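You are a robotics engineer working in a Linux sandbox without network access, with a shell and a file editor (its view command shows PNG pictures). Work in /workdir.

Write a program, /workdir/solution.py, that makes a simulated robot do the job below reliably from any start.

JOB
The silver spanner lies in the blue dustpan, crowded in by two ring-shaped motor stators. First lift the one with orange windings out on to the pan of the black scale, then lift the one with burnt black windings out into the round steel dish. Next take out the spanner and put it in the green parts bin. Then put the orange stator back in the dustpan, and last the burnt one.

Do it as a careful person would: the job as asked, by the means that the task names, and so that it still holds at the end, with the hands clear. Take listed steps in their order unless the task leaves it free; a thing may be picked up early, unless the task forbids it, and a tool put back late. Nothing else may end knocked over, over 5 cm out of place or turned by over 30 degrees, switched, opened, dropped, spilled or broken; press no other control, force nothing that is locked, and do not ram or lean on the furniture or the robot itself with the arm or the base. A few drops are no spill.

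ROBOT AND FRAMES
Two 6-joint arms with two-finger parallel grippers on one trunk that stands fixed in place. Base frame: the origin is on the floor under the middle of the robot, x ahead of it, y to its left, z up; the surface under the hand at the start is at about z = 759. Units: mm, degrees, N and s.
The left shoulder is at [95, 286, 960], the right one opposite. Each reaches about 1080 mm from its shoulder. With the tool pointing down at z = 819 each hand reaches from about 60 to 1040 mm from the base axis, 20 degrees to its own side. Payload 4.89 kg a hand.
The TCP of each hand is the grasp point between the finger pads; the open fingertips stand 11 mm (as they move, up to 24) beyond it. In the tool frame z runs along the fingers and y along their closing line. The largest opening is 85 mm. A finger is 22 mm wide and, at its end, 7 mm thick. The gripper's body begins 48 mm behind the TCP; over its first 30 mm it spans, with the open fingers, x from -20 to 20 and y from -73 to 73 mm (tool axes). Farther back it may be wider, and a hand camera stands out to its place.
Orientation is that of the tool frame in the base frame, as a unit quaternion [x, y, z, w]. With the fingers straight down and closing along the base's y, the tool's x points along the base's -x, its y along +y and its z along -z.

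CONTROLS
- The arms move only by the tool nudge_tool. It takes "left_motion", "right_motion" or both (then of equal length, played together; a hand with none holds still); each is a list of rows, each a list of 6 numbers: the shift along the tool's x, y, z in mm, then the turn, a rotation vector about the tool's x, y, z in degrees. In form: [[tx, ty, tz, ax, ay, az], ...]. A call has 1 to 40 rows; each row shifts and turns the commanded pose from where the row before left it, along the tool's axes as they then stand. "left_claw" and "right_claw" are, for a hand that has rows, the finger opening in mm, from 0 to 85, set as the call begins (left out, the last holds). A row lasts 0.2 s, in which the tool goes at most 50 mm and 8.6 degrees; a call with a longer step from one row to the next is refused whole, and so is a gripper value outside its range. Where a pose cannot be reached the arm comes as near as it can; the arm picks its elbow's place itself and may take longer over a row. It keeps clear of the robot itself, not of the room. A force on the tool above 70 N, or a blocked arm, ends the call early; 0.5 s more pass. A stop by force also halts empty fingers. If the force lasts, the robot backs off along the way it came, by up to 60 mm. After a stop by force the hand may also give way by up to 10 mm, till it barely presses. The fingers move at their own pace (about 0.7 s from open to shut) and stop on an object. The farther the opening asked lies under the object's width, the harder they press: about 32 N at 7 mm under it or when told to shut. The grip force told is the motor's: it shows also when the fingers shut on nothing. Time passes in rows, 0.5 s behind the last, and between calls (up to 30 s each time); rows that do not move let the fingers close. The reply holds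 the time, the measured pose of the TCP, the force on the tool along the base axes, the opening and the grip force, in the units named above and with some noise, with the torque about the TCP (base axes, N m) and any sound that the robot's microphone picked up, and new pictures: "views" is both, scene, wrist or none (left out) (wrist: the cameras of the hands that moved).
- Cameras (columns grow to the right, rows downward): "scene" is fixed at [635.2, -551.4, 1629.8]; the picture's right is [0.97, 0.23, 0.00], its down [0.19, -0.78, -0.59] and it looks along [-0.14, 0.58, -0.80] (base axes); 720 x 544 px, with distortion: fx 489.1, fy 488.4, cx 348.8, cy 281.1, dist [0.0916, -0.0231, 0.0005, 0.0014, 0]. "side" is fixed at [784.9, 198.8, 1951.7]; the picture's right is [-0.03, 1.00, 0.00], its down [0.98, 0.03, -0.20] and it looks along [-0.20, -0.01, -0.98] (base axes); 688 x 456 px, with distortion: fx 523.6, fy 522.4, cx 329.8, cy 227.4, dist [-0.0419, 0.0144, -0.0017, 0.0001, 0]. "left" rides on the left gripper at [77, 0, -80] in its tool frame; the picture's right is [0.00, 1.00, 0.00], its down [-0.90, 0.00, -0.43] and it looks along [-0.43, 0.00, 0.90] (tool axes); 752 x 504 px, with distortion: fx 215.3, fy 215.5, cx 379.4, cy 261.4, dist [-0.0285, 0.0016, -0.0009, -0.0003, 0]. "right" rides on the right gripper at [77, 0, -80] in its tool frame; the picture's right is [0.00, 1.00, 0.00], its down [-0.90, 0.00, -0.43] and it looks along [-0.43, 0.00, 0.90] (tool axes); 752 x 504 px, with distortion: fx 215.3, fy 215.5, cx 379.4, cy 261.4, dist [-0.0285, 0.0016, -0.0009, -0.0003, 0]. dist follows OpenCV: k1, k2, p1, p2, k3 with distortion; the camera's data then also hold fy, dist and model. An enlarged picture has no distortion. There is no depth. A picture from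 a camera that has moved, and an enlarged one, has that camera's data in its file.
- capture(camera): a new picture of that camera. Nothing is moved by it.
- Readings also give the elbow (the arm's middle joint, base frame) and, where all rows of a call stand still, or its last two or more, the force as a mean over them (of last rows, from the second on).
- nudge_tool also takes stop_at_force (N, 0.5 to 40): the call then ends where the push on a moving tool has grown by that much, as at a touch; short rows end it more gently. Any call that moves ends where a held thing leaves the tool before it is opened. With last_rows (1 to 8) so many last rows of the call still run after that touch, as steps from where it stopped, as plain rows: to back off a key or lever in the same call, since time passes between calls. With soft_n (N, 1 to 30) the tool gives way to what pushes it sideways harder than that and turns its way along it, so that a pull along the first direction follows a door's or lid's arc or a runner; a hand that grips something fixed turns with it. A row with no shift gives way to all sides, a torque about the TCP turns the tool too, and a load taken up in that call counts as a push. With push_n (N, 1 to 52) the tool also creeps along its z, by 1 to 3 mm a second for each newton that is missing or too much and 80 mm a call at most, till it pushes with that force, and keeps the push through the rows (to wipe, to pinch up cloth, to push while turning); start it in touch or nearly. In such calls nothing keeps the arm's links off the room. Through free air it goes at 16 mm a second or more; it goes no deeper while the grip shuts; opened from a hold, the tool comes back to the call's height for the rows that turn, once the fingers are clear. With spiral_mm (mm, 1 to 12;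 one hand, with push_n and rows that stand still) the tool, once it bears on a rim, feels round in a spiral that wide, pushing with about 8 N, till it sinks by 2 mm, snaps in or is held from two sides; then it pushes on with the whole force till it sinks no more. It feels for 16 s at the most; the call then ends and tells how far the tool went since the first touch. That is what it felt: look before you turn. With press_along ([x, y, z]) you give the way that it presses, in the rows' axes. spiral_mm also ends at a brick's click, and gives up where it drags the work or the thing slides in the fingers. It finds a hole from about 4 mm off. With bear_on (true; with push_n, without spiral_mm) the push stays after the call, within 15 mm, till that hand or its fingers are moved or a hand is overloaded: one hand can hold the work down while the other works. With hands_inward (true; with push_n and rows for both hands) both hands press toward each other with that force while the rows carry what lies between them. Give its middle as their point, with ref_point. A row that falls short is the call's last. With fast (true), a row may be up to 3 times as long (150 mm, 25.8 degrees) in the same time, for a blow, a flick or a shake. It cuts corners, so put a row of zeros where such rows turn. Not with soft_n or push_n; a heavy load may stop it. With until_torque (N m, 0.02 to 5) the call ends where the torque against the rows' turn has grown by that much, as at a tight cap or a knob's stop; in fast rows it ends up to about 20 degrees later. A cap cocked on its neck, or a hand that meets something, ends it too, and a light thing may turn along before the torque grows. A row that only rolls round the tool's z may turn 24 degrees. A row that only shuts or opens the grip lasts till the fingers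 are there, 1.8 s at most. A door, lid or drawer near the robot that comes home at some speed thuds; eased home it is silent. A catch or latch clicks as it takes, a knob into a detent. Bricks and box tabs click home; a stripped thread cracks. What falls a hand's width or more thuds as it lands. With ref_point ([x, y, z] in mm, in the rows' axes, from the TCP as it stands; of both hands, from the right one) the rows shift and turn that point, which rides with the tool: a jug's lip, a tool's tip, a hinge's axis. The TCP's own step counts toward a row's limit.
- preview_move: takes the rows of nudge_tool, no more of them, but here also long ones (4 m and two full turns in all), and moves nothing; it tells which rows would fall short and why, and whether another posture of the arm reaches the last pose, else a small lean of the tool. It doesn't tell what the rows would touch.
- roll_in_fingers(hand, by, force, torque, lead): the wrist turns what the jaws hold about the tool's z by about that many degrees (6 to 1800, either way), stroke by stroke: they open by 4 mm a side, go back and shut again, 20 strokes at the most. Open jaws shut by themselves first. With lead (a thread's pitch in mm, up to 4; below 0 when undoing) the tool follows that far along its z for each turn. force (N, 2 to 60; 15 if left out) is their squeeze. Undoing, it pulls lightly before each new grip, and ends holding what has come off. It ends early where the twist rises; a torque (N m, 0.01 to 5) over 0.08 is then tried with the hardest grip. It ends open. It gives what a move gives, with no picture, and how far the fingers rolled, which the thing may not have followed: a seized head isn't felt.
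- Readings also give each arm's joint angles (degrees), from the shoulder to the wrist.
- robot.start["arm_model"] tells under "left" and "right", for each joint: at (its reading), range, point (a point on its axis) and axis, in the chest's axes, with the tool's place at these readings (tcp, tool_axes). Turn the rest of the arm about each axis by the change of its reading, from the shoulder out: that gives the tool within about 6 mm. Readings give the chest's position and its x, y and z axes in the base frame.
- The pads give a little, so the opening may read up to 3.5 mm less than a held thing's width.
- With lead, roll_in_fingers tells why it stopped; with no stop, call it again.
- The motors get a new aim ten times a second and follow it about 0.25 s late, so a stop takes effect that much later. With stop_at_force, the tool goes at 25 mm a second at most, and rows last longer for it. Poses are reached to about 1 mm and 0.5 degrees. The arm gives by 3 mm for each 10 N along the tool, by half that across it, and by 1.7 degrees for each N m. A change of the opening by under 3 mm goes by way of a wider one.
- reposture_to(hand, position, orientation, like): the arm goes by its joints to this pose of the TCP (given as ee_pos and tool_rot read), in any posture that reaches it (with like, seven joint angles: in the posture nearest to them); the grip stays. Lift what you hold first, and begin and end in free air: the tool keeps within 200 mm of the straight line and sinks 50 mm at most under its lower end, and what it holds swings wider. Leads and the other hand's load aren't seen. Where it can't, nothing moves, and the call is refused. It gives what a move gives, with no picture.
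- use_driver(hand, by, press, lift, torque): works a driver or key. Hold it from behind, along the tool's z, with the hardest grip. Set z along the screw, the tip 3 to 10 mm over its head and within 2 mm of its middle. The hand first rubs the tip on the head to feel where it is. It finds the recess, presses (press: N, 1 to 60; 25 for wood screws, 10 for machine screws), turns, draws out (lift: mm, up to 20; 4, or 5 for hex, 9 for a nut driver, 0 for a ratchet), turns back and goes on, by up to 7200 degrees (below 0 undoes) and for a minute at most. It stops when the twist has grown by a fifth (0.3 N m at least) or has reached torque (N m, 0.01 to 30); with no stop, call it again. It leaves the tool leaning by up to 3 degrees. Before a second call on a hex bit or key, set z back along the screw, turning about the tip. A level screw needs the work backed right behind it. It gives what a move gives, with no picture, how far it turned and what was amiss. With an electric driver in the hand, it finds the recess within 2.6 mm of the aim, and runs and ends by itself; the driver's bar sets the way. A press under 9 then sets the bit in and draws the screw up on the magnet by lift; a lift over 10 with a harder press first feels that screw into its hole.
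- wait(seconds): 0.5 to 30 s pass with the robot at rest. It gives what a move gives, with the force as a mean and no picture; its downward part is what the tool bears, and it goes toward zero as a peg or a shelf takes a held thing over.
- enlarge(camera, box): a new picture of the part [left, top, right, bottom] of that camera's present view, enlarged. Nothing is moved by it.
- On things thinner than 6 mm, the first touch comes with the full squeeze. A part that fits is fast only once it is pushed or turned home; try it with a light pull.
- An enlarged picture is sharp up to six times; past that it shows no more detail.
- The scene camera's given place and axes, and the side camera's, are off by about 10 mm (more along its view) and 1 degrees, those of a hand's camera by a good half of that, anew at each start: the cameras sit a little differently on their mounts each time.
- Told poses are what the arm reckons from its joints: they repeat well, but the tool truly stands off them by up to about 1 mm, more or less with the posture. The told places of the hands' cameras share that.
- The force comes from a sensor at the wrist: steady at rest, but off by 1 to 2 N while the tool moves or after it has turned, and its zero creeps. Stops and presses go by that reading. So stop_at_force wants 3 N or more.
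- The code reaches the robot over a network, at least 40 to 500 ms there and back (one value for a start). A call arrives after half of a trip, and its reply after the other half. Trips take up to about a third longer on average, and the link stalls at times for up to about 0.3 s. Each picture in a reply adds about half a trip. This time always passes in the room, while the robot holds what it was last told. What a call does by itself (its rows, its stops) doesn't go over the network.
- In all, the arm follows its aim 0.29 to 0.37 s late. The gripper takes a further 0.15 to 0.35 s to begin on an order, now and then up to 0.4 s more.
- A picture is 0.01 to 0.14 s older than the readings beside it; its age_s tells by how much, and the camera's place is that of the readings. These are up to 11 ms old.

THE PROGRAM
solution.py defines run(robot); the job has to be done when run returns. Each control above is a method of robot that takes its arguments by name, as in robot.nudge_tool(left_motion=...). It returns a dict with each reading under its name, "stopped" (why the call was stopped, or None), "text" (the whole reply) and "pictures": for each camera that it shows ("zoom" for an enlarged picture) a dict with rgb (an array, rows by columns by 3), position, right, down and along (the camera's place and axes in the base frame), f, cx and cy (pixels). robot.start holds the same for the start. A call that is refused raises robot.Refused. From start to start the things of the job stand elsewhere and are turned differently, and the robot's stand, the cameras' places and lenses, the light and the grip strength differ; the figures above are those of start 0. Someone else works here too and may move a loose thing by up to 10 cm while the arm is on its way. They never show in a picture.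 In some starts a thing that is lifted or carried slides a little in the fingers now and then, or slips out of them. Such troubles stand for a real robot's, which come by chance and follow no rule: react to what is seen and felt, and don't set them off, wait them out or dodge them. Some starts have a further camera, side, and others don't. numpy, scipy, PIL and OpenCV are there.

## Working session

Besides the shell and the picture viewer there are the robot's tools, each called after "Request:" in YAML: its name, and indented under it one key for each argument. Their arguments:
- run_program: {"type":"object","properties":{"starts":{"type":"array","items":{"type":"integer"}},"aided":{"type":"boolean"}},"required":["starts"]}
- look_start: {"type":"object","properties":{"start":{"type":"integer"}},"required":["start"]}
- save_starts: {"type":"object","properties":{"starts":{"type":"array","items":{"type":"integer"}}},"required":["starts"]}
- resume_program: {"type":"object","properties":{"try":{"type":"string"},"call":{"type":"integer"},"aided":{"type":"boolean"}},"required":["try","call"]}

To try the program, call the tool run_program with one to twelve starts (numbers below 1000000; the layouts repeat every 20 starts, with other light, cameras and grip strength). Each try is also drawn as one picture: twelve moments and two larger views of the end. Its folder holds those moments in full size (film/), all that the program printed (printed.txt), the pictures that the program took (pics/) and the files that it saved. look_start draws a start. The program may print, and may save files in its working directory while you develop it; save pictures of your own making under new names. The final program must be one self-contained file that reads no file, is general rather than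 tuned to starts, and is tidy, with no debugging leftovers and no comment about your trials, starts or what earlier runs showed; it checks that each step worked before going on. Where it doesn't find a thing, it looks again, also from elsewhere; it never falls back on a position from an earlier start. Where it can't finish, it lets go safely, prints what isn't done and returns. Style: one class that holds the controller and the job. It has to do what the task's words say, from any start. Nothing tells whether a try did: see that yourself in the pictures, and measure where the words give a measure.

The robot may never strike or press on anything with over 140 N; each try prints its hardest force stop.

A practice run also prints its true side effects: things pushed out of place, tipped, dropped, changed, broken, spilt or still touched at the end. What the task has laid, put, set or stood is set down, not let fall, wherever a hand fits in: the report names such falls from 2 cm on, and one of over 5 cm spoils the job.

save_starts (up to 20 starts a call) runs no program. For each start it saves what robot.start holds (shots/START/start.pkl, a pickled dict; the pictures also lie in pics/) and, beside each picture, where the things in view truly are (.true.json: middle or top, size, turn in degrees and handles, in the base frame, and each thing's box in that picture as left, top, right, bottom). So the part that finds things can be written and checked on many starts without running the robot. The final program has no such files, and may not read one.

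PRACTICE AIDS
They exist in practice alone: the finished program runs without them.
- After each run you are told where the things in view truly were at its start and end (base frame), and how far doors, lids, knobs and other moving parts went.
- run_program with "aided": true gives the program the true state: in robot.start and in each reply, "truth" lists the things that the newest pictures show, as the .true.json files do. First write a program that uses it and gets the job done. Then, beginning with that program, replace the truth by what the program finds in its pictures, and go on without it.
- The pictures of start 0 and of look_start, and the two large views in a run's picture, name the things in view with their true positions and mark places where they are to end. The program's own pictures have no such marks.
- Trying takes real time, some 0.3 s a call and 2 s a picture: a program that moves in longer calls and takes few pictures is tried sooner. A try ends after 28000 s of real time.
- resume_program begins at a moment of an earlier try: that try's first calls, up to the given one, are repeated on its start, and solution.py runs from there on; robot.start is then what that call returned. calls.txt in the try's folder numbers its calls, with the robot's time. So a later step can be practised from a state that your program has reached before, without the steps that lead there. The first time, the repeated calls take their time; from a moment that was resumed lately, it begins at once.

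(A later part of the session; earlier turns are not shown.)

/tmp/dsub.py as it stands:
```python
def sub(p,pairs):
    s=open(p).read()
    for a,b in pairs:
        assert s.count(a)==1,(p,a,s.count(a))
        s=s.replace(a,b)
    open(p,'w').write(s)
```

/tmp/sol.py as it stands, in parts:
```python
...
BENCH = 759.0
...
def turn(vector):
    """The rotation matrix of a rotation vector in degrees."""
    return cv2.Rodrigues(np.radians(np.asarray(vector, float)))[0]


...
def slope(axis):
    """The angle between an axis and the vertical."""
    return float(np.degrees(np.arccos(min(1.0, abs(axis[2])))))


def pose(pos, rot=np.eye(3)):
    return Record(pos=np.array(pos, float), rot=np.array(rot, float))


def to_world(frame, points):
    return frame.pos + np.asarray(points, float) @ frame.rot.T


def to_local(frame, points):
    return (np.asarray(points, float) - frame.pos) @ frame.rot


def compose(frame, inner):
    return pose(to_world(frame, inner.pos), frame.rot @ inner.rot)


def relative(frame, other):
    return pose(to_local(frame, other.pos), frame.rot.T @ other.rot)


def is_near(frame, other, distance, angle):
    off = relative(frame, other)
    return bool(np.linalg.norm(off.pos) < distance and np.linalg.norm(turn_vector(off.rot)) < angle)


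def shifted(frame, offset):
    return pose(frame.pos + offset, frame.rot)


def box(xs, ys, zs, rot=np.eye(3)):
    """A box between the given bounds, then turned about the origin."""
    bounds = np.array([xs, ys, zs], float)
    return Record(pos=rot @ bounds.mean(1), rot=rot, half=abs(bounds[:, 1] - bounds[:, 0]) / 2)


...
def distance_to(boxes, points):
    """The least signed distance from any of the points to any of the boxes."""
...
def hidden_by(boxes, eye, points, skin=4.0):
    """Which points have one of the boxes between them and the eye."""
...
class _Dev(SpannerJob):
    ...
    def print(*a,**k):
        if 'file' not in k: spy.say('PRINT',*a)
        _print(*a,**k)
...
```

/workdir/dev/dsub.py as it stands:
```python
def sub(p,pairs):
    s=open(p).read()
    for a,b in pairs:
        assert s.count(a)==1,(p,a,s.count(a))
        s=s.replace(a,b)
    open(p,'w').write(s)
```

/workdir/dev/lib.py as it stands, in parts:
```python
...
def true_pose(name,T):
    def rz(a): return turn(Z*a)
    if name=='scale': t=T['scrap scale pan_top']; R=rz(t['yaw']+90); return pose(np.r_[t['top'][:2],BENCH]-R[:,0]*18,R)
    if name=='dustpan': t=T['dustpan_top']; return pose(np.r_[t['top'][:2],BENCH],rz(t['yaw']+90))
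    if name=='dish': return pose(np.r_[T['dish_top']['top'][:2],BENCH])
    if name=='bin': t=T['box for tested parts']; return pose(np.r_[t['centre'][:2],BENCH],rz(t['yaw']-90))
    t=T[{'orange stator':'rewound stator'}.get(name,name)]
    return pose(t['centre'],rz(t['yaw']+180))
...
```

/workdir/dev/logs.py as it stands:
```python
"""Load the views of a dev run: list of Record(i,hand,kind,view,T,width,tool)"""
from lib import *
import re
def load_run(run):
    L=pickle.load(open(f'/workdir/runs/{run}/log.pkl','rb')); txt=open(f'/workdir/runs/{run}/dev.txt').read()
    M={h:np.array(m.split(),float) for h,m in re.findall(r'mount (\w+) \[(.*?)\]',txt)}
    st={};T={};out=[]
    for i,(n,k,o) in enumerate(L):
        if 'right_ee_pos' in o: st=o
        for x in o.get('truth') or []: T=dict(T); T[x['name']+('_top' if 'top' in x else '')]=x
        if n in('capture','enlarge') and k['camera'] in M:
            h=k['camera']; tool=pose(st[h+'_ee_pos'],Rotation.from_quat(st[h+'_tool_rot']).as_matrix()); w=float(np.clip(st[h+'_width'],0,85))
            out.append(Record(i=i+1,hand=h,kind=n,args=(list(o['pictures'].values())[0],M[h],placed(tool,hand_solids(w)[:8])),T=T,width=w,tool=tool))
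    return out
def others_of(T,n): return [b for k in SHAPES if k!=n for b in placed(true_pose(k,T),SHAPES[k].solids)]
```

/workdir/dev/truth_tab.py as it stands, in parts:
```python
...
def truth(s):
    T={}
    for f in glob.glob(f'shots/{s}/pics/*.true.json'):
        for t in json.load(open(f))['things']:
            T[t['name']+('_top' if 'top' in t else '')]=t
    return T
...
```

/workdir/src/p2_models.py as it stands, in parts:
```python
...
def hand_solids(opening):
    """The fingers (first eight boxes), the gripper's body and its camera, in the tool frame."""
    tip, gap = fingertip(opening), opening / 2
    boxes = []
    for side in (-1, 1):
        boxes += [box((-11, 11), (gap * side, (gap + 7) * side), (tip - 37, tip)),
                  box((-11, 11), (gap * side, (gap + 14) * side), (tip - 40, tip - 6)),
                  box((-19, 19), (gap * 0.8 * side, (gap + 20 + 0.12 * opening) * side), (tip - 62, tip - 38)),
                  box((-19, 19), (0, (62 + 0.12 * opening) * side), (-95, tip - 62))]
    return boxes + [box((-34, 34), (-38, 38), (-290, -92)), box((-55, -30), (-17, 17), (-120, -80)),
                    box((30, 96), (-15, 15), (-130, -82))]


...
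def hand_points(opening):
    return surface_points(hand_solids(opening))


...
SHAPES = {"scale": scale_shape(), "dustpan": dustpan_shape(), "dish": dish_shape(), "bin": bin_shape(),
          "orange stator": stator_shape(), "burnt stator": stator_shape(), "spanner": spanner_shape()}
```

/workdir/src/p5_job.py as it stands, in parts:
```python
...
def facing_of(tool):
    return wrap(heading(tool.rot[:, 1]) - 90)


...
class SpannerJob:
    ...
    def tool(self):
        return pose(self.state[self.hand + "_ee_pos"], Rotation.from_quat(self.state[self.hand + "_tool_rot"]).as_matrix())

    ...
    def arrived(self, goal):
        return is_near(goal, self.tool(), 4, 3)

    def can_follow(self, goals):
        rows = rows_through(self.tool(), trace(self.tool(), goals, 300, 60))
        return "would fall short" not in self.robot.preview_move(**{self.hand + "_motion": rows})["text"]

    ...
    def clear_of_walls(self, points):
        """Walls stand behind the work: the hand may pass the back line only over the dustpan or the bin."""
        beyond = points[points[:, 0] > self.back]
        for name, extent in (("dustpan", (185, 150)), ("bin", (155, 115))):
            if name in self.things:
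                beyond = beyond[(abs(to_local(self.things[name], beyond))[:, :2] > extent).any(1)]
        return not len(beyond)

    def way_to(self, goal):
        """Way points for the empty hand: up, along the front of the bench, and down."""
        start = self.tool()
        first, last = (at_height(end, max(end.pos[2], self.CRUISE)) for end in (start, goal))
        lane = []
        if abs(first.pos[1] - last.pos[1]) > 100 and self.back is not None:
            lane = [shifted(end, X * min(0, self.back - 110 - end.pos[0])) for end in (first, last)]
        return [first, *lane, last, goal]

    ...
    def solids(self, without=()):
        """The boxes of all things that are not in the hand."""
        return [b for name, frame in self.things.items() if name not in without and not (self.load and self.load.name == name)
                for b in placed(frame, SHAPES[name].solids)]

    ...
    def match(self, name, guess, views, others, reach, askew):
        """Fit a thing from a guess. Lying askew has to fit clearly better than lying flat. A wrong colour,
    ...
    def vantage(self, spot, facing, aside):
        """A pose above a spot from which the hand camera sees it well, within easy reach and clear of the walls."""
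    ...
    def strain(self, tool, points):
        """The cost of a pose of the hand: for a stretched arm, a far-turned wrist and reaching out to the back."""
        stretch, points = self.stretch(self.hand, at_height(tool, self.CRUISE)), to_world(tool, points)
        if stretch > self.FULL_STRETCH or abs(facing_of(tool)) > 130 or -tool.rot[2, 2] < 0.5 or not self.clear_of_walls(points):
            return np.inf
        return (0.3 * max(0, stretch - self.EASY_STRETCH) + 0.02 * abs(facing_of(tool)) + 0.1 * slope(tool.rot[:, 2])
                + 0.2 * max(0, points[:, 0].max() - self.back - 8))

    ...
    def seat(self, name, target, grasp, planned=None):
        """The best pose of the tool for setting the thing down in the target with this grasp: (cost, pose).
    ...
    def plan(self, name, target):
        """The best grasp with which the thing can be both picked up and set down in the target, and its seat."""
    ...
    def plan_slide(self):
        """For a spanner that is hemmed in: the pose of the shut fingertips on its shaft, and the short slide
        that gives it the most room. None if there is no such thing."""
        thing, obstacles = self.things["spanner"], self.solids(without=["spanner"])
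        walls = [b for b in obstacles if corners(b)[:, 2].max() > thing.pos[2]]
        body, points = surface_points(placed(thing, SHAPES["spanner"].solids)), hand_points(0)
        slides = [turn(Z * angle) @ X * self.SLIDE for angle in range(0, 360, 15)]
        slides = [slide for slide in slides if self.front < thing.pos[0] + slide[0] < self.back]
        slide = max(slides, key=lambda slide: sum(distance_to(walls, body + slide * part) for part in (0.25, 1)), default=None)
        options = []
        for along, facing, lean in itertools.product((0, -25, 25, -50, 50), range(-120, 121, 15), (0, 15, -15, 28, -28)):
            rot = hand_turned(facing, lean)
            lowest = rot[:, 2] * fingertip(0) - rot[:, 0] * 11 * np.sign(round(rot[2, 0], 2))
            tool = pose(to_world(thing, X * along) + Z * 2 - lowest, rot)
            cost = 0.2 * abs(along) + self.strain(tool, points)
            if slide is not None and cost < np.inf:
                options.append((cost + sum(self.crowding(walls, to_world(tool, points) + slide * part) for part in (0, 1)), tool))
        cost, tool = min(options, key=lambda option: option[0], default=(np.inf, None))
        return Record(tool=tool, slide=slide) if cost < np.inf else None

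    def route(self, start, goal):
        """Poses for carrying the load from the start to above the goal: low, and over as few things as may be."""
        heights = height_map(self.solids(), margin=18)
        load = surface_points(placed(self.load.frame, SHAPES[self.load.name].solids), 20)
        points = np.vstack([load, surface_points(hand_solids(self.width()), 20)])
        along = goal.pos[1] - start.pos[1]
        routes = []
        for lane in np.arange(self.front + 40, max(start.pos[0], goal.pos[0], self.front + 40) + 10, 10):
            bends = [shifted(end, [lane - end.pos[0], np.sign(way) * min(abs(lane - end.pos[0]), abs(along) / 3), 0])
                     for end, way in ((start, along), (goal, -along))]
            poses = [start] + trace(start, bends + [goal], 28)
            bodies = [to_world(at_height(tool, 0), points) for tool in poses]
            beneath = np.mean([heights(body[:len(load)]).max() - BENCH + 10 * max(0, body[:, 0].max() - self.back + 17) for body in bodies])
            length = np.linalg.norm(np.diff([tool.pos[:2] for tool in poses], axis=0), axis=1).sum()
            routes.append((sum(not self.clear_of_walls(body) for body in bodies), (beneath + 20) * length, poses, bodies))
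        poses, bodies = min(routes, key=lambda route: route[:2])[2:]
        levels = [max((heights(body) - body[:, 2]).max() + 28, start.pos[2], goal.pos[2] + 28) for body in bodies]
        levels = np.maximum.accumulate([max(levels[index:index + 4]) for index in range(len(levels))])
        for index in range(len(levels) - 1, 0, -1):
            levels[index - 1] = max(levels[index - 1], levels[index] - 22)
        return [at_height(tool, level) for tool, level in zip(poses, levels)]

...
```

```bash
cd /workdir && grep -E "^\[(15[5-9]|1[67][0-9]|18[01]) " runs/013_start162/dev.txt | cut -c1-200 | grep -v "find d"; echo; grep -E "^\[(11[3-9]|12[0-4]) " runs/013_start174/dev.txt | cut -c1-200| grep -v "find d"
```

```text
[155  288.3]  preview every row is in reach
[155  288.3] plan spanner bin left grasp [ 2. -0. 20.] 27 facing 91 slope 12 -> seat [770. 475. 787.] facing -31 cost 28.1 4.0s
[156  298.2]  move l 26 {'left_claw': 45.0} [731.3, -151.5, 856.3] w 45.2 F [1.5, 0.5, -1.5] 
[158  298.2] find spanner n1  OK q 0.82 rival 0.00 tried 5 err [-2.   0.6 -0.7] yaw -0.2 tilt 0 0.1s
[159  299.7]  move l 2 {'left_claw': 27.0} [727.8, -153.8, 842.3] w 27.2 F [1.6, 0.6, -1.3] 
[160  304.7]  move l 22 {'stop_at_force': 4} [727.8, -153.3, 788.3] w 27.2 F [-0.6, 0.2, 0.9] stopped in row 22 (left hand): the force on the tool changed by as much as 
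[161  305.7]  move l 1 {} [728.0, -153.1, 789.3] w 27.2 F [0.0, 0.2, -0.2] 
[162  307.6]  move l 3 {'left_claw': 0.0} [727.9, -153.2, 789.5] w 13.6 F [0.0, 0.2, 0.4] 
[163  316.7]  move l 40 {} [697.8, 405.9, 939.7] w 13.6 F [-3.7, -1.2, -0.7] stopped in row 40 (left hand): the arm was blocked; the commanded pose is n
[163  316.7]    inhand [ 1. -2. -0.] tilt 2
[164  324.8]  move l 36 {} [728.9, -153.8, 946.4] w 13.6 F [-0.2, 0.0, -0.9] 
[164  324.8]    inhand [ 0. -0. -1.] tilt 1
[165  327.1]  move l 8 {} [728.2, -154.0, 839.5] w 13.6 F [0.3, -0.3, -0.3] 
[165  327.1]    inhand [ 1. -1. -1.] tilt 1
[166  330.9]  move l 17 {'stop_at_force': 4} [728.4, -153.0, 789.4] w 13.6 F [0.0, 0.1, 0.4] stopped in row 16 (left hand): the force on the tool changed by as much as 
[166  330.9]    inhand [ 1. -1. -1.] tilt 1
[167  332.6]  move l 3 {'left_claw': 27.0} [728.4, -153.0, 789.4] w 26.7 F [-0.1, 0.2, -0.3] 
[168  334.7]  move l 7 {} [728.1, -152.9, 949.1] w 26.7 F [0.3, 0.3, -1.0] 
[169  339.9]  move l 22 {'left_claw': 85.0} [756.1, 430.7, 949.9] w 85.3 F [-2.4, -1.1, -0.2] 
[171  341.8]  move l 5 {'left_claw': 85.0} [757.8, 520.9, 949.7] w 85.3 F [-2.1, -1.5, 0.4] 
[172  341.8] find bin n2  OK q 0.59 rival 0.47 tried 9 err [-0.4  3.4  0. ] yaw 0.7 tilt 0 0.7s
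[173  345.8]  move l 12 {'left_claw': 85.0} [400.0, 558.8, 1077.3] w 85.3 F [-2.1, -1.4, -0.3] 
[174  349.6]  move r 15 {'right_claw': 85.0} [718.3, -200.4, 948.7] w 85.3 F [-0.7, -0.2, -0.5] 
[177  351.8]  move r 6 {'right_claw': 85.0} [718.4, -110.9, 948.7] w 85.3 F [-0.1, -0.5, -0.7] 
[179  351.8] find scale n2  OK q 0.80 rival 0.00 tried 1 err [-1.5  3.3  0. ] yaw 0.4 tilt 0 0.0s
[179  351.8] find spanner n2 deep OK q 0.83 rival 0.43 tried 19 err [-1.2  1.5 -0.7] yaw 0.2 tilt 0 0.8s
[180  357.4]  move r 18 {'right_claw': 85.0} [401.3, -560.8, 1077.9] w 85.3 F [0.0, 0.1, -1.1] 
[181  357.4]  preview every row is in reach
[181  357.4] plan spanner bin left grasp [-3. -0. 18.] 27 facing -89 slope 0 -> seat [771. 474. 786.] facing -31 cost 19.7 3.4s

[113  202.1]  preview every row is in reach
[113  202.1] plan spanner bin left grasp [22.  0. 18.] 27 facing -82 slope 0 -> seat [571. 401. 786.] facing -37 cost 4.5 0.7s
[114  208.5]  move l 25 {'left_claw': 45.0} [714.4, -115.8, 856.9] w 45.1 F [-4.5, 0.0, -5.1] 
[115  214.5]  move l 26 {'left_claw': 85.0} [401.5, 560.6, 1078.7] w 85.2 F [-2.6, -0.3, -3.2] 
[116  218.2]  move r 15 {'right_claw': 85.0} [702.1, -182.8, 950.4] w 85.2 F [-0.6, -0.1, 0.3] 
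[119  220.3]  move r 5 {'right_claw': 85.0} [702.7, -94.4, 949.2] w 85.2 F [-0.6, -0.3, 0.4] 
[121  220.3] find scale n2  OK q 0.84 rival 0.00 tried 1 err [-0.9  1.   0. ] yaw 0.2 tilt 0 0.1s
[121  220.3] find spanner n2 deep OK q 0.78 rival 0.50 tried 19 err [-0.4  0.1 -0.7] yaw -0.5 tilt 0 1.6s
[122  226.6]  move r 17 {'right_claw': 85.0} [400.6, -559.8, 1081.2] w 85.2 F [-0.2, 0.5, 0.5] 
[123  226.6]  preview every row is in reach
[123  226.6] plan spanner bin left grasp [42.  0. 18.] 27 facing -83 slope 0 -> seat [555. 413. 786.] facing -37 cost 4.5 1.2s
[124  233.5]  move l 24 {'left_claw': 45.0} [708.0, -95.5, 853.8] w 45.1 F [-4.6, -0.2, -5.1] 
```

```bash
cd /workdir && cat > /tmp/t27.py <<'E'
import sys; sys.path.insert(0,'dev')
from logs import *
for run,idx in (('013_start162',163),('013_start174',114)):
    L=pickle.load(open(f'runs/{run}/log.pkl','rb')); st=None
    for i,(n,k,o) in enumerate(L):
        if i+1==idx:
            p=pose(st['left_ee_pos'],Rotation.from_quat(st['left_tool_rot']).as_matrix())
            print(o['stopped'],[(a,b) for a,b in o.items() if a.startswith('left') or 'sound' in a], 'dt',o['time_s']-st['time_s']); print(o['text'][-400:])
            for j,r in enumerate(k['left_motion']):
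                p=compose(p,pose(r[:3],turn(r[3:])))
                if j>len(k['left_motion'])-9: print(j+1,p.pos,round(facing_of(p)),round(slope(p.rot[:,2])))
            q=pose(o['left_ee_pos'],Rotation.from_quat(o['left_tool_rot']).as_matrix()); print('at',q.pos,facing_of(q),slope(q.rot[:,2]))
        if 'right_ee_pos' in o: st=o
print(L[0][2]['arm_model']['left'])
E
python /tmp/t27.py; grep -h "blocked" runs/0*/dev.txt | cut -c1-160
```

```text
stopped in row 40 (left hand): the arm was blocked; the commanded pose is now the measured one [('left_ee_pos', [697.8, 405.9, 939.7]), ('left_tool_rot', [0.268, 0.957, 0.026, -0.11]), ('left_force', [-3.7, -1.2, -0.7]), ('left_moment', [0.26, -0.34, 0.0]), ('left_width', 13.6), ('left_grip_force', 38.9), ('left_joint angles', [-7.8, 29.5, 0.0, 81.0, 99.9, 97.8, -38.2]), ('left_elbow', [267.9, 441.0, 1330.1]), ("left joints allow a turn about the tool's z of", [130.0, -210.0])] dt 9.099999999999966
, 1356.9]
left joints allow a turn about the tool's z of: [130.0, -210.0]
the left wrist leant on something, up to 101 N
chest position: [-1.0, 0.9, 959.9]
chest axes: [[1.0, 0.0002, 0.0011], [-0.0002, 1.0, -0.0009], [-0.0011, 0.0009, 1.0]]
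hardest press of base, trunk or arm so far: 48 N
stops so far: 1
stopped in row 40 (left hand): the arm was blocked; the commanded pose is now the measured one
33 [586.24 291.03 877.2 ] -31 12
34 [604.61 309.4  894.12] -31 12
35 [622.98 327.77 916.12] -31 12
36 [641.35 346.14 938.12] -31 12
37 [659.72 364.51 938.12] -31 12
38 [678.1  382.88 938.12] -31 12
39 [696.47 401.25 938.12] -31 12
40 [714.84 419.62 938.12] -31 12
at [697.8 405.9 939.7] -31.22908322129851 12.977209146985924
None [('left_ee_pos', [714.4, -115.8, 856.9]), ('left_tool_rot', [0.656, 0.755, 0.0, 0.001]), ('left_force', [-4.5, 0.0, -5.1]), ('left_mean force', [-4.01, -0.19, -5.55]), ('left_moment', [0.01, -0.62, -0.04]), ('left_width', 45.1), ('left_grip_force', 0.0), ('left_joint angles', [30.2, 56.5, 0.0, 47.6, 104.3, 90.0, -51.8]), ('left_elbow', [363.3, 236.0, 1193.9]), ("left joints allow a turn about the tool's z of", [120.0, -220.0])] dt 6.400000000000006
ce: [-0.2, 0.9, 0.3]
right_mean force: [-0.45, 0.72, 0.39]
right_moment: [-0.13, -0.05, -0.01]
right_width: 85.2
right_grip_force: 0.2
right_joint angles: [-43.5, -20.3, 0.0, 115.4, 94.9, 90.3, -43.1]
right_elbow: [-42.0, -313.0, 1358.2]
left joints allow a turn about the tool's z of: [120.0, -220.0]
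chest position: [-0.1, 0.1, 960.0]
chest axes: [[1.0, 0.0, 0.0], [0.0, 1.0, 0.0], [0.0, 0.0, 1.0]]
18 [ 626.51 -117.24  949.  ] -82 0
19 [ 668.21 -117.24  949.  ] -82 0
20 [ 709.91 -117.24  949.  ] -82 0
21 [ 709.91 -117.24  917.84] -82 0
22 [ 709.91 -117.24  886.67] -82 0
23 [ 709.91 -117.24  855.51] -82 0
24 [ 709.91 -117.24  855.51] -82 0
25 [ 709.91 -117.24  855.51] -82 0
at [ 714.4 -115.8  856.9] -81.97300970401331 0.11457084267157294
{'at': [6.75, 5.73, 0.0, 87.9, 93.61, 89.98, 6.68], 'range': [[-170.0, 170.0], [-95.0, 112.0], [0.0, 0.0], [2.0, 164.0], [-66.0, 273.0], [-170.0, 170.0], [-175.0, 175.0]], 'point': [[60.0, 420.0, 0.0], [43.8, 283.0, 0.0], [43.8, 283.0, 0.0], [101.3, 408.1, 422.9], [489.8, 362.1, 398.0], [474.9, 235.9, 398.0], [574.2, 224.2, 298.0]], 'axis': [[0.0, 0.0, -1.0], [0.1176, 0.9931, 0.0], [0.0, 0.0, 0.0], [0.1176, 0.9931, 0.0], [-0.1176, -0.9931, 0.0], [0.9931, -0.1176, -0.0004], [0.0004, 0.0003, 1.0]], 'slides': [False, False, False, False, False, False, False], 'tcp': [574.1, 224.1, 155.9], 'tool_axes': [[-1.0, 0.0012, 0.0004], [0.0012, 1.0, -0.0003], [-0.0004, -0.0003, -1.0]]}
[123  266.2]  move l 31 {} [631.3, 487.9, 940.2] w 12.8 F [-1.2, -2.4, -0.2] stopped in row 31 (left hand): the arm was blocked (hand on something outsi
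[163  316.7]  move l 40 {} [697.8, 405.9, 939.7] w 13.6 F [-3.7, -1.2, -0.7] stopped in row 40 (left hand): the arm was blocked; the commanded pose is n
```

View /workdir/runs/013_start162/film.png

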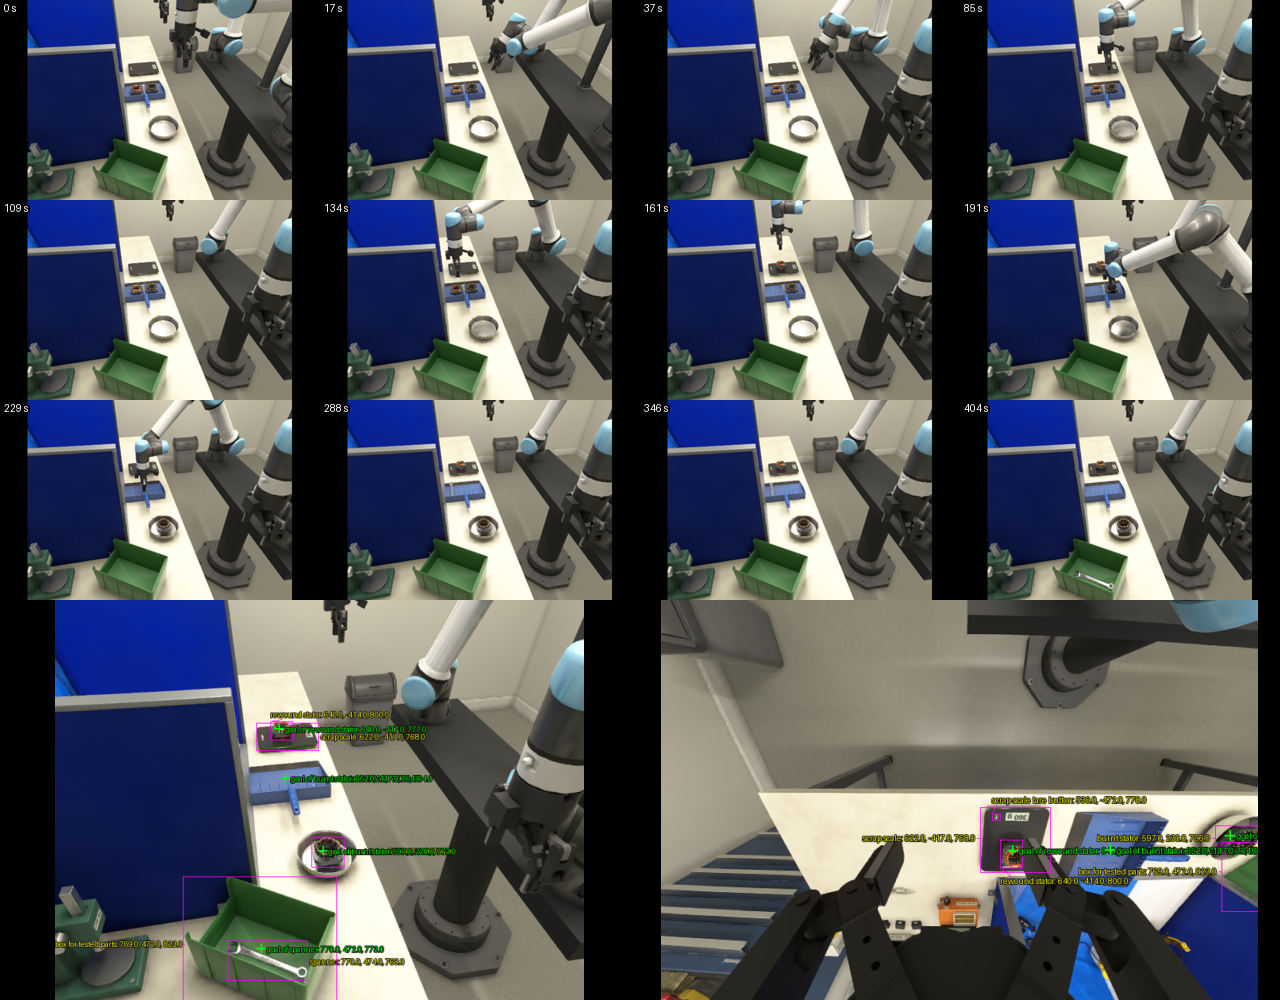

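```bash
cd /workdir && cat > /tmp/t28.py <<'E'
import sys,os,re; sys.path.insert(0,'dev')
from logs import *
import collections
C=collections.Counter()
for run in sorted(os.listdir('runs')):
    if run[:3]<(sys.argv[1] if len(sys.argv)>1 else '007') or not os.path.exists(f'runs/{run}/log.pkl'): continue
    L=pickle.load(open(f'runs/{run}/log.pkl','rb'))
    for i,(n,k,o) in enumerate(L):
        if n=='preview_move': continue
        for l in o.get('text','').split('\n'):
            if re.match(r'(time_s|left_|right_|left joints|right joints|chest|truth)',l): continue
            key=re.sub(r'[-\d.]+','#',l)[:110]; C[key]+=1
            if 'leant' in l or 'blocked' in l or 'limit' in l:
                h='left' if 'left_motion' in k else 'right'; q=pose(o[h+'_ee_pos'],Rotation.from_quat(o[h+'_tool_rot']).as_matrix())
                print(run,i+1,l[:150],q.pos,round(facing_of(q)),q.rot[:,2].round(2).tolist())
for k,v in C.most_common(): print(v,k)
E
python /tmp/t28.py | cut -c1-260 | head -60
```

```text
012_start150 123 the left wrist leant on something, up to 113 N [631.3 487.9 940.2] -22 [-0.6, 0.24, -0.76]
012_start150 123 stopped in row 31 (left hand): the arm was blocked (hand on something outside); the commanded pose is now the measured one [631.3 487.9 940.2] -22 [-0.6, 0.24, -0.76]
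012_start150 124 the left wrist leant on something, up to 12 N [631.3 487.6 939.9] -22 [-0.6, 0.24, -0.76]
012_start150 125 the left wrist leant on something, up to 20 N [654.1 502.1 939.4] -22 [-0.6, 0.24, -0.76]
012_start152 264 stopped in row 11 (right hand): the force on the tool passed its limit at 70 N (the readings are from after the stop); the commanded pose is now the m [ 703.7 -385.5  950.6] 70 [0.0, -0.0, -1.0]
012_start152 265 stopped in row 3 (right hand): the force on the tool passed its limit at 76 N (the readings are from after the stop); the commanded pose is now the me [ 711.4 -386.9  952.7] 69 [0.03, -0.01, -1.0]
013_start162 163 the left wrist leant on something, up to 101 N [697.8 405.9 939.7] -31 [-0.2, 0.11, -0.97]
013_start162 163 stopped in row 40 (left hand): the arm was blocked; the commanded pose is now the measured one [697.8 405.9 939.7] -31 [-0.2, 0.11, -0.97]
013_start162 164 the left wrist leant on something, up to 42 N [ 728.9 -153.8  946.4] 91 [0.0, -0.2, -0.98]
2608 taken
1572 # times; it has an f, cx and cy of its own
202 stopped in row # (left hand): the force on the tool changed by as much as was asked; the commanded pose now li
66 stopped in row # (right hand): the force on the tool changed by as much as was asked; the commanded pose now l
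61 hardest press of base, trunk or arm so far: # N
61 stops so far: #
12 heard: thud
11 stops so far: #, the hardest at # N
5 the left wrist leant on something, up to # N
4 stopped in row # (left hand): the held thing left the tool; the commanded pose is now the measured one
2 stopped in row # (right hand): the force on the tool passed its limit at # N (the readings are from after the 
1 stopped in row # (left hand): the arm was blocked (hand on something outside); the commanded pose is now the m
1 stopped in row # (left hand): the arm was blocked; the commanded pose is now the measured one
```

```bash
cd /workdir && python - <<'E'
import sys; sys.path.insert(0,'dev')
from dsub import sub
sub('src/p2_models.py',[
("""the gripper's body and its camera, in the tool frame.""","""the gripper's body, its camera and the wrist, in the tool frame."""),
("""    return boxes + [box((-34, 34), (-38, 38), (-290, -92)), box((-55, -30), (-17, 17), (-120, -80)),
                    box((30, 96), (-15, 15), (-130, -82))]
""","""    return boxes + [box((-34, 34), (-38, 38), (-200, -92)), box((-55, -30), (-17, 17), (-120, -80)),
                    box((30, 96), (-15, 15), (-130, -82)), box((-50, 50), (-50, 50), (-302, -200))]
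""")])
sub('src/p5_job.py',[
("is_near(goal, self.tool(), 4, 3)","is_near(goal, self.tool(), 10, 3)"),
("""("bin", (155, 115))):""","""("bin", (128, 86))):"""),
("""            lane = [shifted(end, X * min(0, self.back - 110 - end.pos[0])) for end in (first, last)]
""","""            lane = [shifted(end, X * min(0, self.back - 35 - to_world(end, hand_points(85))[:, 0].max())) for end in (first, last)]
"""),
("""        if stretch > self.FULL_STRETCH or abs(facing_of(tool)) > 130 or -tool.rot[2, 2] < 0.5 or not self.clear_of_walls(points):
            return np.inf
""","""        awkward = abs(facing_of(tool)) > 130 or tool.rot[2, 2] > -0.5 or tool.rot[0, 2] < -0.42
        if stretch > self.FULL_STRETCH or awkward or not self.clear_of_walls(points):
            return np.inf
"""),
("""        \"\"\"The cost of a pose of the hand: for a stretched arm, a far-turned wrist and reaching out to the back.\"\"\"
""","""        \"\"\"The cost of a pose of the hand, for a stretched arm, a far-turned or leaning wrist and reaching out
        to the back; infinite where one of these goes too far.\"\"\"
"""),
("""        for lane in np.arange(self.front + 40, max(start.pos[0], goal.pos[0], self.front + 40) + 10, 10):
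            bends = [shifted(end, [lane - end.pos[0], np.sign(way) * min(abs(lane - end.pos[0]), abs(along) / 3), 0])
""","""        lanes = np.arange(self.front + 40, max(start.pos[0], goal.pos[0], self.front + 40) + 10, 10)
        for lane, slant in itertools.product(lanes, (1, 0)):
            bends = [shifted(end, [lane - end.pos[0], slant * np.sign(way) * min(abs(lane - end.pos[0]), abs(along) / 3), 0])
"""),
("""        slide = max(slides, key=lambda slide: sum(distance_to(walls, body + slide * part) for part in (0.25, 1)), default=None)
""","""        slide = max(slides, default=None,
                    key=lambda slide: distance_to(walls, body + slide / 4) + distance_to(walls, thing.pos[None] + slide))
"""),
])
E
cat > /tmp/t29.py <<'E'
import sys; sys.path.insert(0,'dev')
from lib import *
class R:
    def preview_move(s,**k): return {'text':''}
for s in map(int,sys.argv[1:]):
    r=R(); r.start=pickle.load(open(f'shots/{s}/start.pkl','rb')); T=truth(s); j=SpannerJob(r); j.park=lambda:None
    j.things={n:true_pose(n,T) for n in SHAPES}; c=j.things['dustpan'].pos; j.front,j.back=c[0]-123,c[0]+115
    out=[]
    for n,t in j.STEPS:
        j.homes.setdefault(n,to_local(j.things['dustpan'],j.things[n].pos)); t0=time.time()
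        g=j.plan(n,t)
        if not g: out.append('NONE'); break
        g=g.grasp; p=compose(j.things[n],g); cost,q=j.seat(n,t,g); t1=time.time()
        j.state[j.hand+'_width']=g.width; j.load=Record(name=n,grasp=g,frame=relative(p,j.things[n]))
        P=j.route(p,q); W=np.array([w.pos for w in P]); bad=sum(not j.clear_of_walls(to_world(w,hand_points(g.width))) for w in P)
        j.things[n]=compose(q,j.load.frame); j.load=None
        off=to_local(j.things[t],j.things[n].pos)
        out.append(f"{j.hand[0]} {facing_of(p):.0f}/{slope(p.rot[:,2]):.0f}>{facing_of(q):.0f} ({off[0]:.0f},{off[1]:.0f}) c{cost:.0f} ln{W[len(W)//2,0]-c[0]:.0f}"+(f' BAD{bad}' if bad else ''))
        if n=='spanner':
            sp=np.r_[j.things[n].pos[:2],BENCH+25]; vis=[]
            for a in(-45,45):
                v=j.vantage(sp,0,a); eye=to_world(v,[77,0,-80]); pts=to_world(j.things[n],SHAPES[n].edges[:,:3])
                vis.append(f'{v.pos[0]-sp[0]:.0f}/{slope(v.rot[:,2]):.0f}:{1-hidden_by(j.solids(without=[n]),eye,pts).mean():.2f}')
            out[-1]+=' vis '+' '.join(vis)
    print(s,' | '.join(out))
E
(python /tmp/t29.py 0 1 2 3 4 5 6 7 8 9 > /tmp/o1.txt 2>&1 & python /tmp/t29.py 10 11 12 13 14 15 16 17 18 19 > /tmp/o2.txt 2>&1; wait); cat /tmp/o1.txt /tmp/o2.txt
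```

```text
0 r 0/0>0 (18,0) c0 ln37 | l 0/0>90 (0,0) c4 ln-73 | l -90/0>-45 (0,0) c5 ln-73 vis -10/0:1.00 -10/0:1.00 | r 0/0>0 (50,0) c0 ln7 | l 90/0>0 (-50,0) c2 ln-73
1 r 0/0>0 (18,0) c0 ln37 | l 0/0>90 (0,0) c4 ln-73 | l -90/0>-80 (0,0) c5 ln-43 vis -10/0:1.00 -10/0:1.00 | r 0/0>0 (50,0) c0 ln7 | l -90/0>0 (-50,0) c2 ln-73
2 r 0/0>0 (18,0) c0 ln37 | l 0/0>0 (0,0) c0 ln-73 | l -90/0>-32 (0,0) c18 ln17 vis -30/0:1.00 -40/0:1.00 | r 0/0>0 (50,0) c0 ln7 | l 0/0>0 (-50,0) c0 ln-73
3 r 0/0>0 (18,0) c0 ln37 | l 0/0>90 (0,0) c4 ln-73 | l 90/0>31 (0,0) c11 ln7 vis -20/0:1.00 -10/0:1.00 | r 0/0>0 (50,0) c0 ln7 | l -90/0>0 (-50,0) c2 ln-73
4 r 0/0>0 (18,0) c0 ln37 | l 0/0>90 (0,0) c4 ln-73 | l 90/0>26 (0,0) c5 ln7 vis -10/0:1.00 -10/0:1.00 | r 0/0>0 (50,0) c0 ln7 | l -90/0>0 (-50,0) c2 ln-73
5 l 0/0>0 (18,0) c0 ln37 | l 0/0>90 (0,0) c4 ln-83 | l -90/0>-79 (0,0) c5 ln-83 vis -10/0:1.00 -10/0:1.00 | r 0/0>0 (50,0) c1 ln7 | l 90/0>0 (-50,0) c2 ln-83
6 l 0/0>0 (18,0) c0 ln37 | l 0/0>0 (0,0) c0 ln-73 | l -90/0>-26 (0,0) c5 ln-83 vis -10/0:1.00 -10/0:1.00 | r 0/0>0 (50,0) c0 ln7 | l 0/0>0 (-50,0) c0 ln-73
7 l 0/20>0 (18,0) c3 ln57 | l 0/0>0 (0,0) c0 ln-73 | l 90/0>23 (0,0) c5 ln-43 vis -10/0:1.00 -10/0:1.00 | r 0/20>0 (50,0) c2 ln7 | l 0/0>0 (-50,0) c0 ln-73
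8 l 0/10>0 (18,0) c1 ln57 | l 0/0>90 (0,0) c4 ln-53 | l 90/0>38 (0,0) c5 ln27 vis -10/0:1.00 -10/0:1.00 | r 0/10>0 (50,0) c1 ln7 | l 90/0>0 (-50,0) c2 ln-53
9 r 0/10>0 (18,0) c1 ln47 | l 0/0>90 (0,0) c4 ln-73 | l -90/0>-54 (0,0) c5 ln-83 vis -10/0:1.00 -10/0:1.00 | r 0/10>0 (50,0) c1 ln7 | l 90/0>0 (-50,0) c2 ln-73
10 r 0/0>0 (18,0) c0 ln37 | l 0/0>90 (0,0) c4 ln-73 | l -90/0>-22 (0,0) c5 ln17 vis -10/0:1.00 -10/0:1.00 | r 0/0>0 (50,0) c0 ln7 | l 90/0>0 (-50,0) c2 ln-53
11 r 0/0>0 (18,0) c0 ln37 | l 0/0>90 (0,0) c4 ln-53 | l 90/0>79 (0,0) c5 ln-3 vis -10/0:1.00 -10/0:1.00 | r 0/0>0 (50,0) c0 ln7 | l -90/0>0 (-50,0) c2 ln-53
12 r 0/0>0 (18,0) c0 ln37 | l 0/0>90 (0,0) c4 ln-73 | l -90/0>-34 (0,0) c5 ln-73 vis -10/0:1.00 -10/0:1.00 | r 0/0>0 (50,0) c0 ln7 | r -90/0>0 (-50,0) c2 ln-73
13 r 0/0>0 (18,0) c0 ln37 | l 0/0>90 (0,0) c4 ln-73 | l 90/0>20 (0,0) c5 ln-3 vis -10/0:1.00 -10/0:1.00 | r 0/0>0 (50,0) c0 ln7 | l 90/0>0 (-50,0) c2 ln-73
14 r 0/0>0 (18,0) c0 ln37 | r 0/0>90 (0,0) c4 ln-83 | l -90/0>-37 (0,0) c5 ln-83 vis -10/0:1.00 -10/0:1.00 | r 0/0>0 (50,0) c0 ln7 | r -90/0>0 (-50,0) c2 ln-83
15 r 0/0>0 (18,0) c0 ln37 | l 0/0>90 (0,0) c4 ln-53 | l 90/0>72 (0,0) c5 ln-73 vis -10/0:1.00 -10/0:1.00 | r 0/0>0 (50,0) c2 ln7 | l 90/0>0 (-50,0) c2 ln-53
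16 r 0/10>0 (18,0) c1 ln57 | l 0/0>90 (0,0) c4 ln-73 | l -90/0>-62 (0,0) c5 ln-63 vis -10/0:1.00 -10/0:1.00 | r 0/10>0 (50,0) c1 ln7 | l 90/0>0 (-50,0) c2 ln-73
17 r 0/0>0 (18,0) c0 ln37 | l 0/0>90 (0,0) c4 ln-53 | l 90/0>21 (0,0) c5 ln-3 vis -10/0:1.00 -10/0:1.00 | r 0/0>0 (50,0) c0 ln7 | l 90/0>0 (-50,0) c2 ln-53
18 r 0/0>0 (18,0) c0 ln37 | l 0/0>0 (0,0) c0 ln-73 | l 90/0>41 (0,0) c5 ln-3 vis -10/0:1.00 -10/0:1.00 | r 0/0>0 (50,0) c2 ln7 | l 0/0>0 (-50,0) c0 ln-73
19 r 0/0>0 (18,0) c0 ln37 | l 0/0>90 (0,0) c4 ln-53 | l 90/0>0 (0,0) c5 ln7 vis -10/0:1.00 -10/0:1.00 | r 0/0>0 (50,0) c2 ln7 | l 90/0>0 (-50,0) c2 ln-53
```

```bash
cd /workdir && ls && ls src dev runs | head -100 && wc -l src/* && cat dev/build.sh
```

```text
dev
pics
runs
shots
solution.py
src
start0
view
dev:
aided1.py
base.py
baseq.py
build.sh
cal2.py
calib.py
dsub.py
inj_drop.py
inj_sp.py
inj_wall.py
lib.py
logs.py
meas.py
mosaic.py
t_grip.py
t_plan.py
truth_tab.py
wrap.py

runs:
002_start0
003_start0
004_start1
004_start13
004_start19
004_start2
004_start4
004_start6
004_start7
004_start9
005_start0
006_start0
007_start100
007_start107
008_start101
008_start103
008_start105
008_start108
008_start110
008_start112
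008_start115
008_start117
009_start102
009_start103
009_start110
009_start111
009_start114
009_start116
009_start118
009_start119
010_start120
010_start121
010_start123
010_start124
010_start126
010_start129
010_start133
010_start139
011_start120
011_start121
011_start123
011_start139
011_start142
011_start145
011_start147
011_start148
012_start147
012_start150
012_start151
012_start152
012_start153
012_start154
012_start156
012_start158
013_start162
013_start163
013_start167
013_start174

src:
p1_geom.py
p2_models.py
p3_vision.py
p4_calib.py
p5_job.py
  121 src/p1_geom.py
  187 src/p2_models.py
  191 src/p3_vision.py
   54 src/p4_calib.py
  636 src/p5_job.py
 1189 total
#!/bin/bash
# build.sh [final|dev] [extra file]
cd /workdir; cat src/p*.py > /tmp/sol.py
if [ "$1" != final ]; then cat dev/wrap.py $2 >> /tmp/sol.py; fi
python -m py_compile /tmp/sol.py && cp /tmp/sol.py solution.py && wc -l solution.py
```

```bash
cd /workdir && cat src/p1*
```

```text
"""Clear a spanner out of a dustpan from between two motor stators, and put the stators back.

Every thing is found by laying a wire model of its edges over pictures from the hand cameras.
The same models, as sets of boxes, keep the hands clear of the things. Units: mm, degrees, N.
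"""
import functools
import itertools
from types import SimpleNamespace as Record

import cv2
import numpy as np
from scipy import fft, ndimage
from scipy.optimize import least_squares
from scipy.spatial.transform import Rotation

BENCH = 759.0
X, Y, Z = np.eye(3)
FINGERS_DOWN = np.diag([-1.0, 1.0, -1.0])


# ---------------------------------------------------------------- geometry

def unit(v):
    return v / np.maximum(np.linalg.norm(v, axis=-1, keepdims=True), 1e-9)


def wrap(angle, period=360.0):
    return (angle + period / 2) % period - period / 2


def turn(vector):
    """The rotation matrix of a rotation vector in degrees."""
    return cv2.Rodrigues(np.radians(np.asarray(vector, float)))[0]


def turn_vector(rot):
    return Rotation.from_matrix(rot).as_rotvec(degrees=True)


def heading(v):
    return float(np.degrees(np.arctan2(v[1], v[0])))


def slope(axis):
    """The angle between an axis and the vertical."""
    return float(np.degrees(np.arccos(min(1.0, abs(axis[2])))))


def pose(pos, rot=np.eye(3)):
    return Record(pos=np.array(pos, float), rot=np.array(rot, float))


def to_world(frame, points):
    return frame.pos + np.asarray(points, float) @ frame.rot.T


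def to_local(frame, points):
    return (np.asarray(points, float) - frame.pos) @ frame.rot


def compose(frame, inner):
    return pose(to_world(frame, inner.pos), frame.rot @ inner.rot)


def relative(frame, other):
    return pose(to_local(frame, other.pos), frame.rot.T @ other.rot)


def is_near(frame, other, distance, angle):
    off = relative(frame, other)
    return bool(np.linalg.norm(off.pos) < distance and np.linalg.norm(turn_vector(off.rot)) < angle)


def shifted(frame, offset):
    return pose(frame.pos + offset, frame.rot)


def box(xs, ys, zs, rot=np.eye(3)):
    """A box between the given bounds, then turned about the origin."""
    bounds = np.array([xs, ys, zs], float)
    return Record(pos=rot @ bounds.mean(1), rot=rot, half=abs(bounds[:, 1] - bounds[:, 0]) / 2)


def enlarged(b, margin):
    return Record(pos=b.pos, rot=b.rot, half=b.half + margin)


def placed(frame, boxes):
    return [Record(half=b.half, **vars(compose(frame, b))) for b in boxes]


def corners(b):
    return to_world(b, np.array(list(itertools.product((-1, 1), repeat=3))) * b.half)


def distance_to(boxes, points):
    """The least signed distance from any of the points to any of the boxes."""
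    least = np.inf
    centre = points.mean(0)
    radius = np.linalg.norm(points - centre, axis=1).max()
    for b in boxes:
        if np.linalg.norm(np.maximum(abs(to_local(b, centre)) - b.half, 0)) - radius < least:
            excess = abs(to_local(b, points)) - b.half
            least = min(least, (np.linalg.norm(np.maximum(excess, 0), axis=1) + np.minimum(excess.max(1), 0)).min())
    return float(least)


def hidden_by(boxes, eye, points, skin=4.0):
    """Which points have one of the boxes between them and the eye."""
    hidden = np.zeros(len(points), bool)
    end = 1 - skin / np.linalg.norm(points - eye, axis=1)
    for b in boxes:
        start = to_local(b, eye)
        rays = to_local(b, points) - start
        rays[abs(rays) < 1e-9] = 1e-9
        core = np.maximum(b.half - 1.0, 0.3)
        first, second = (-core - start) / rays, (core - start) / rays
        enter, leave = np.minimum(first, second).max(1), np.maximum(first, second).min(1)
        hidden |= (enter < leave) & (enter < end) & (leave > 0)
    return hidden
```

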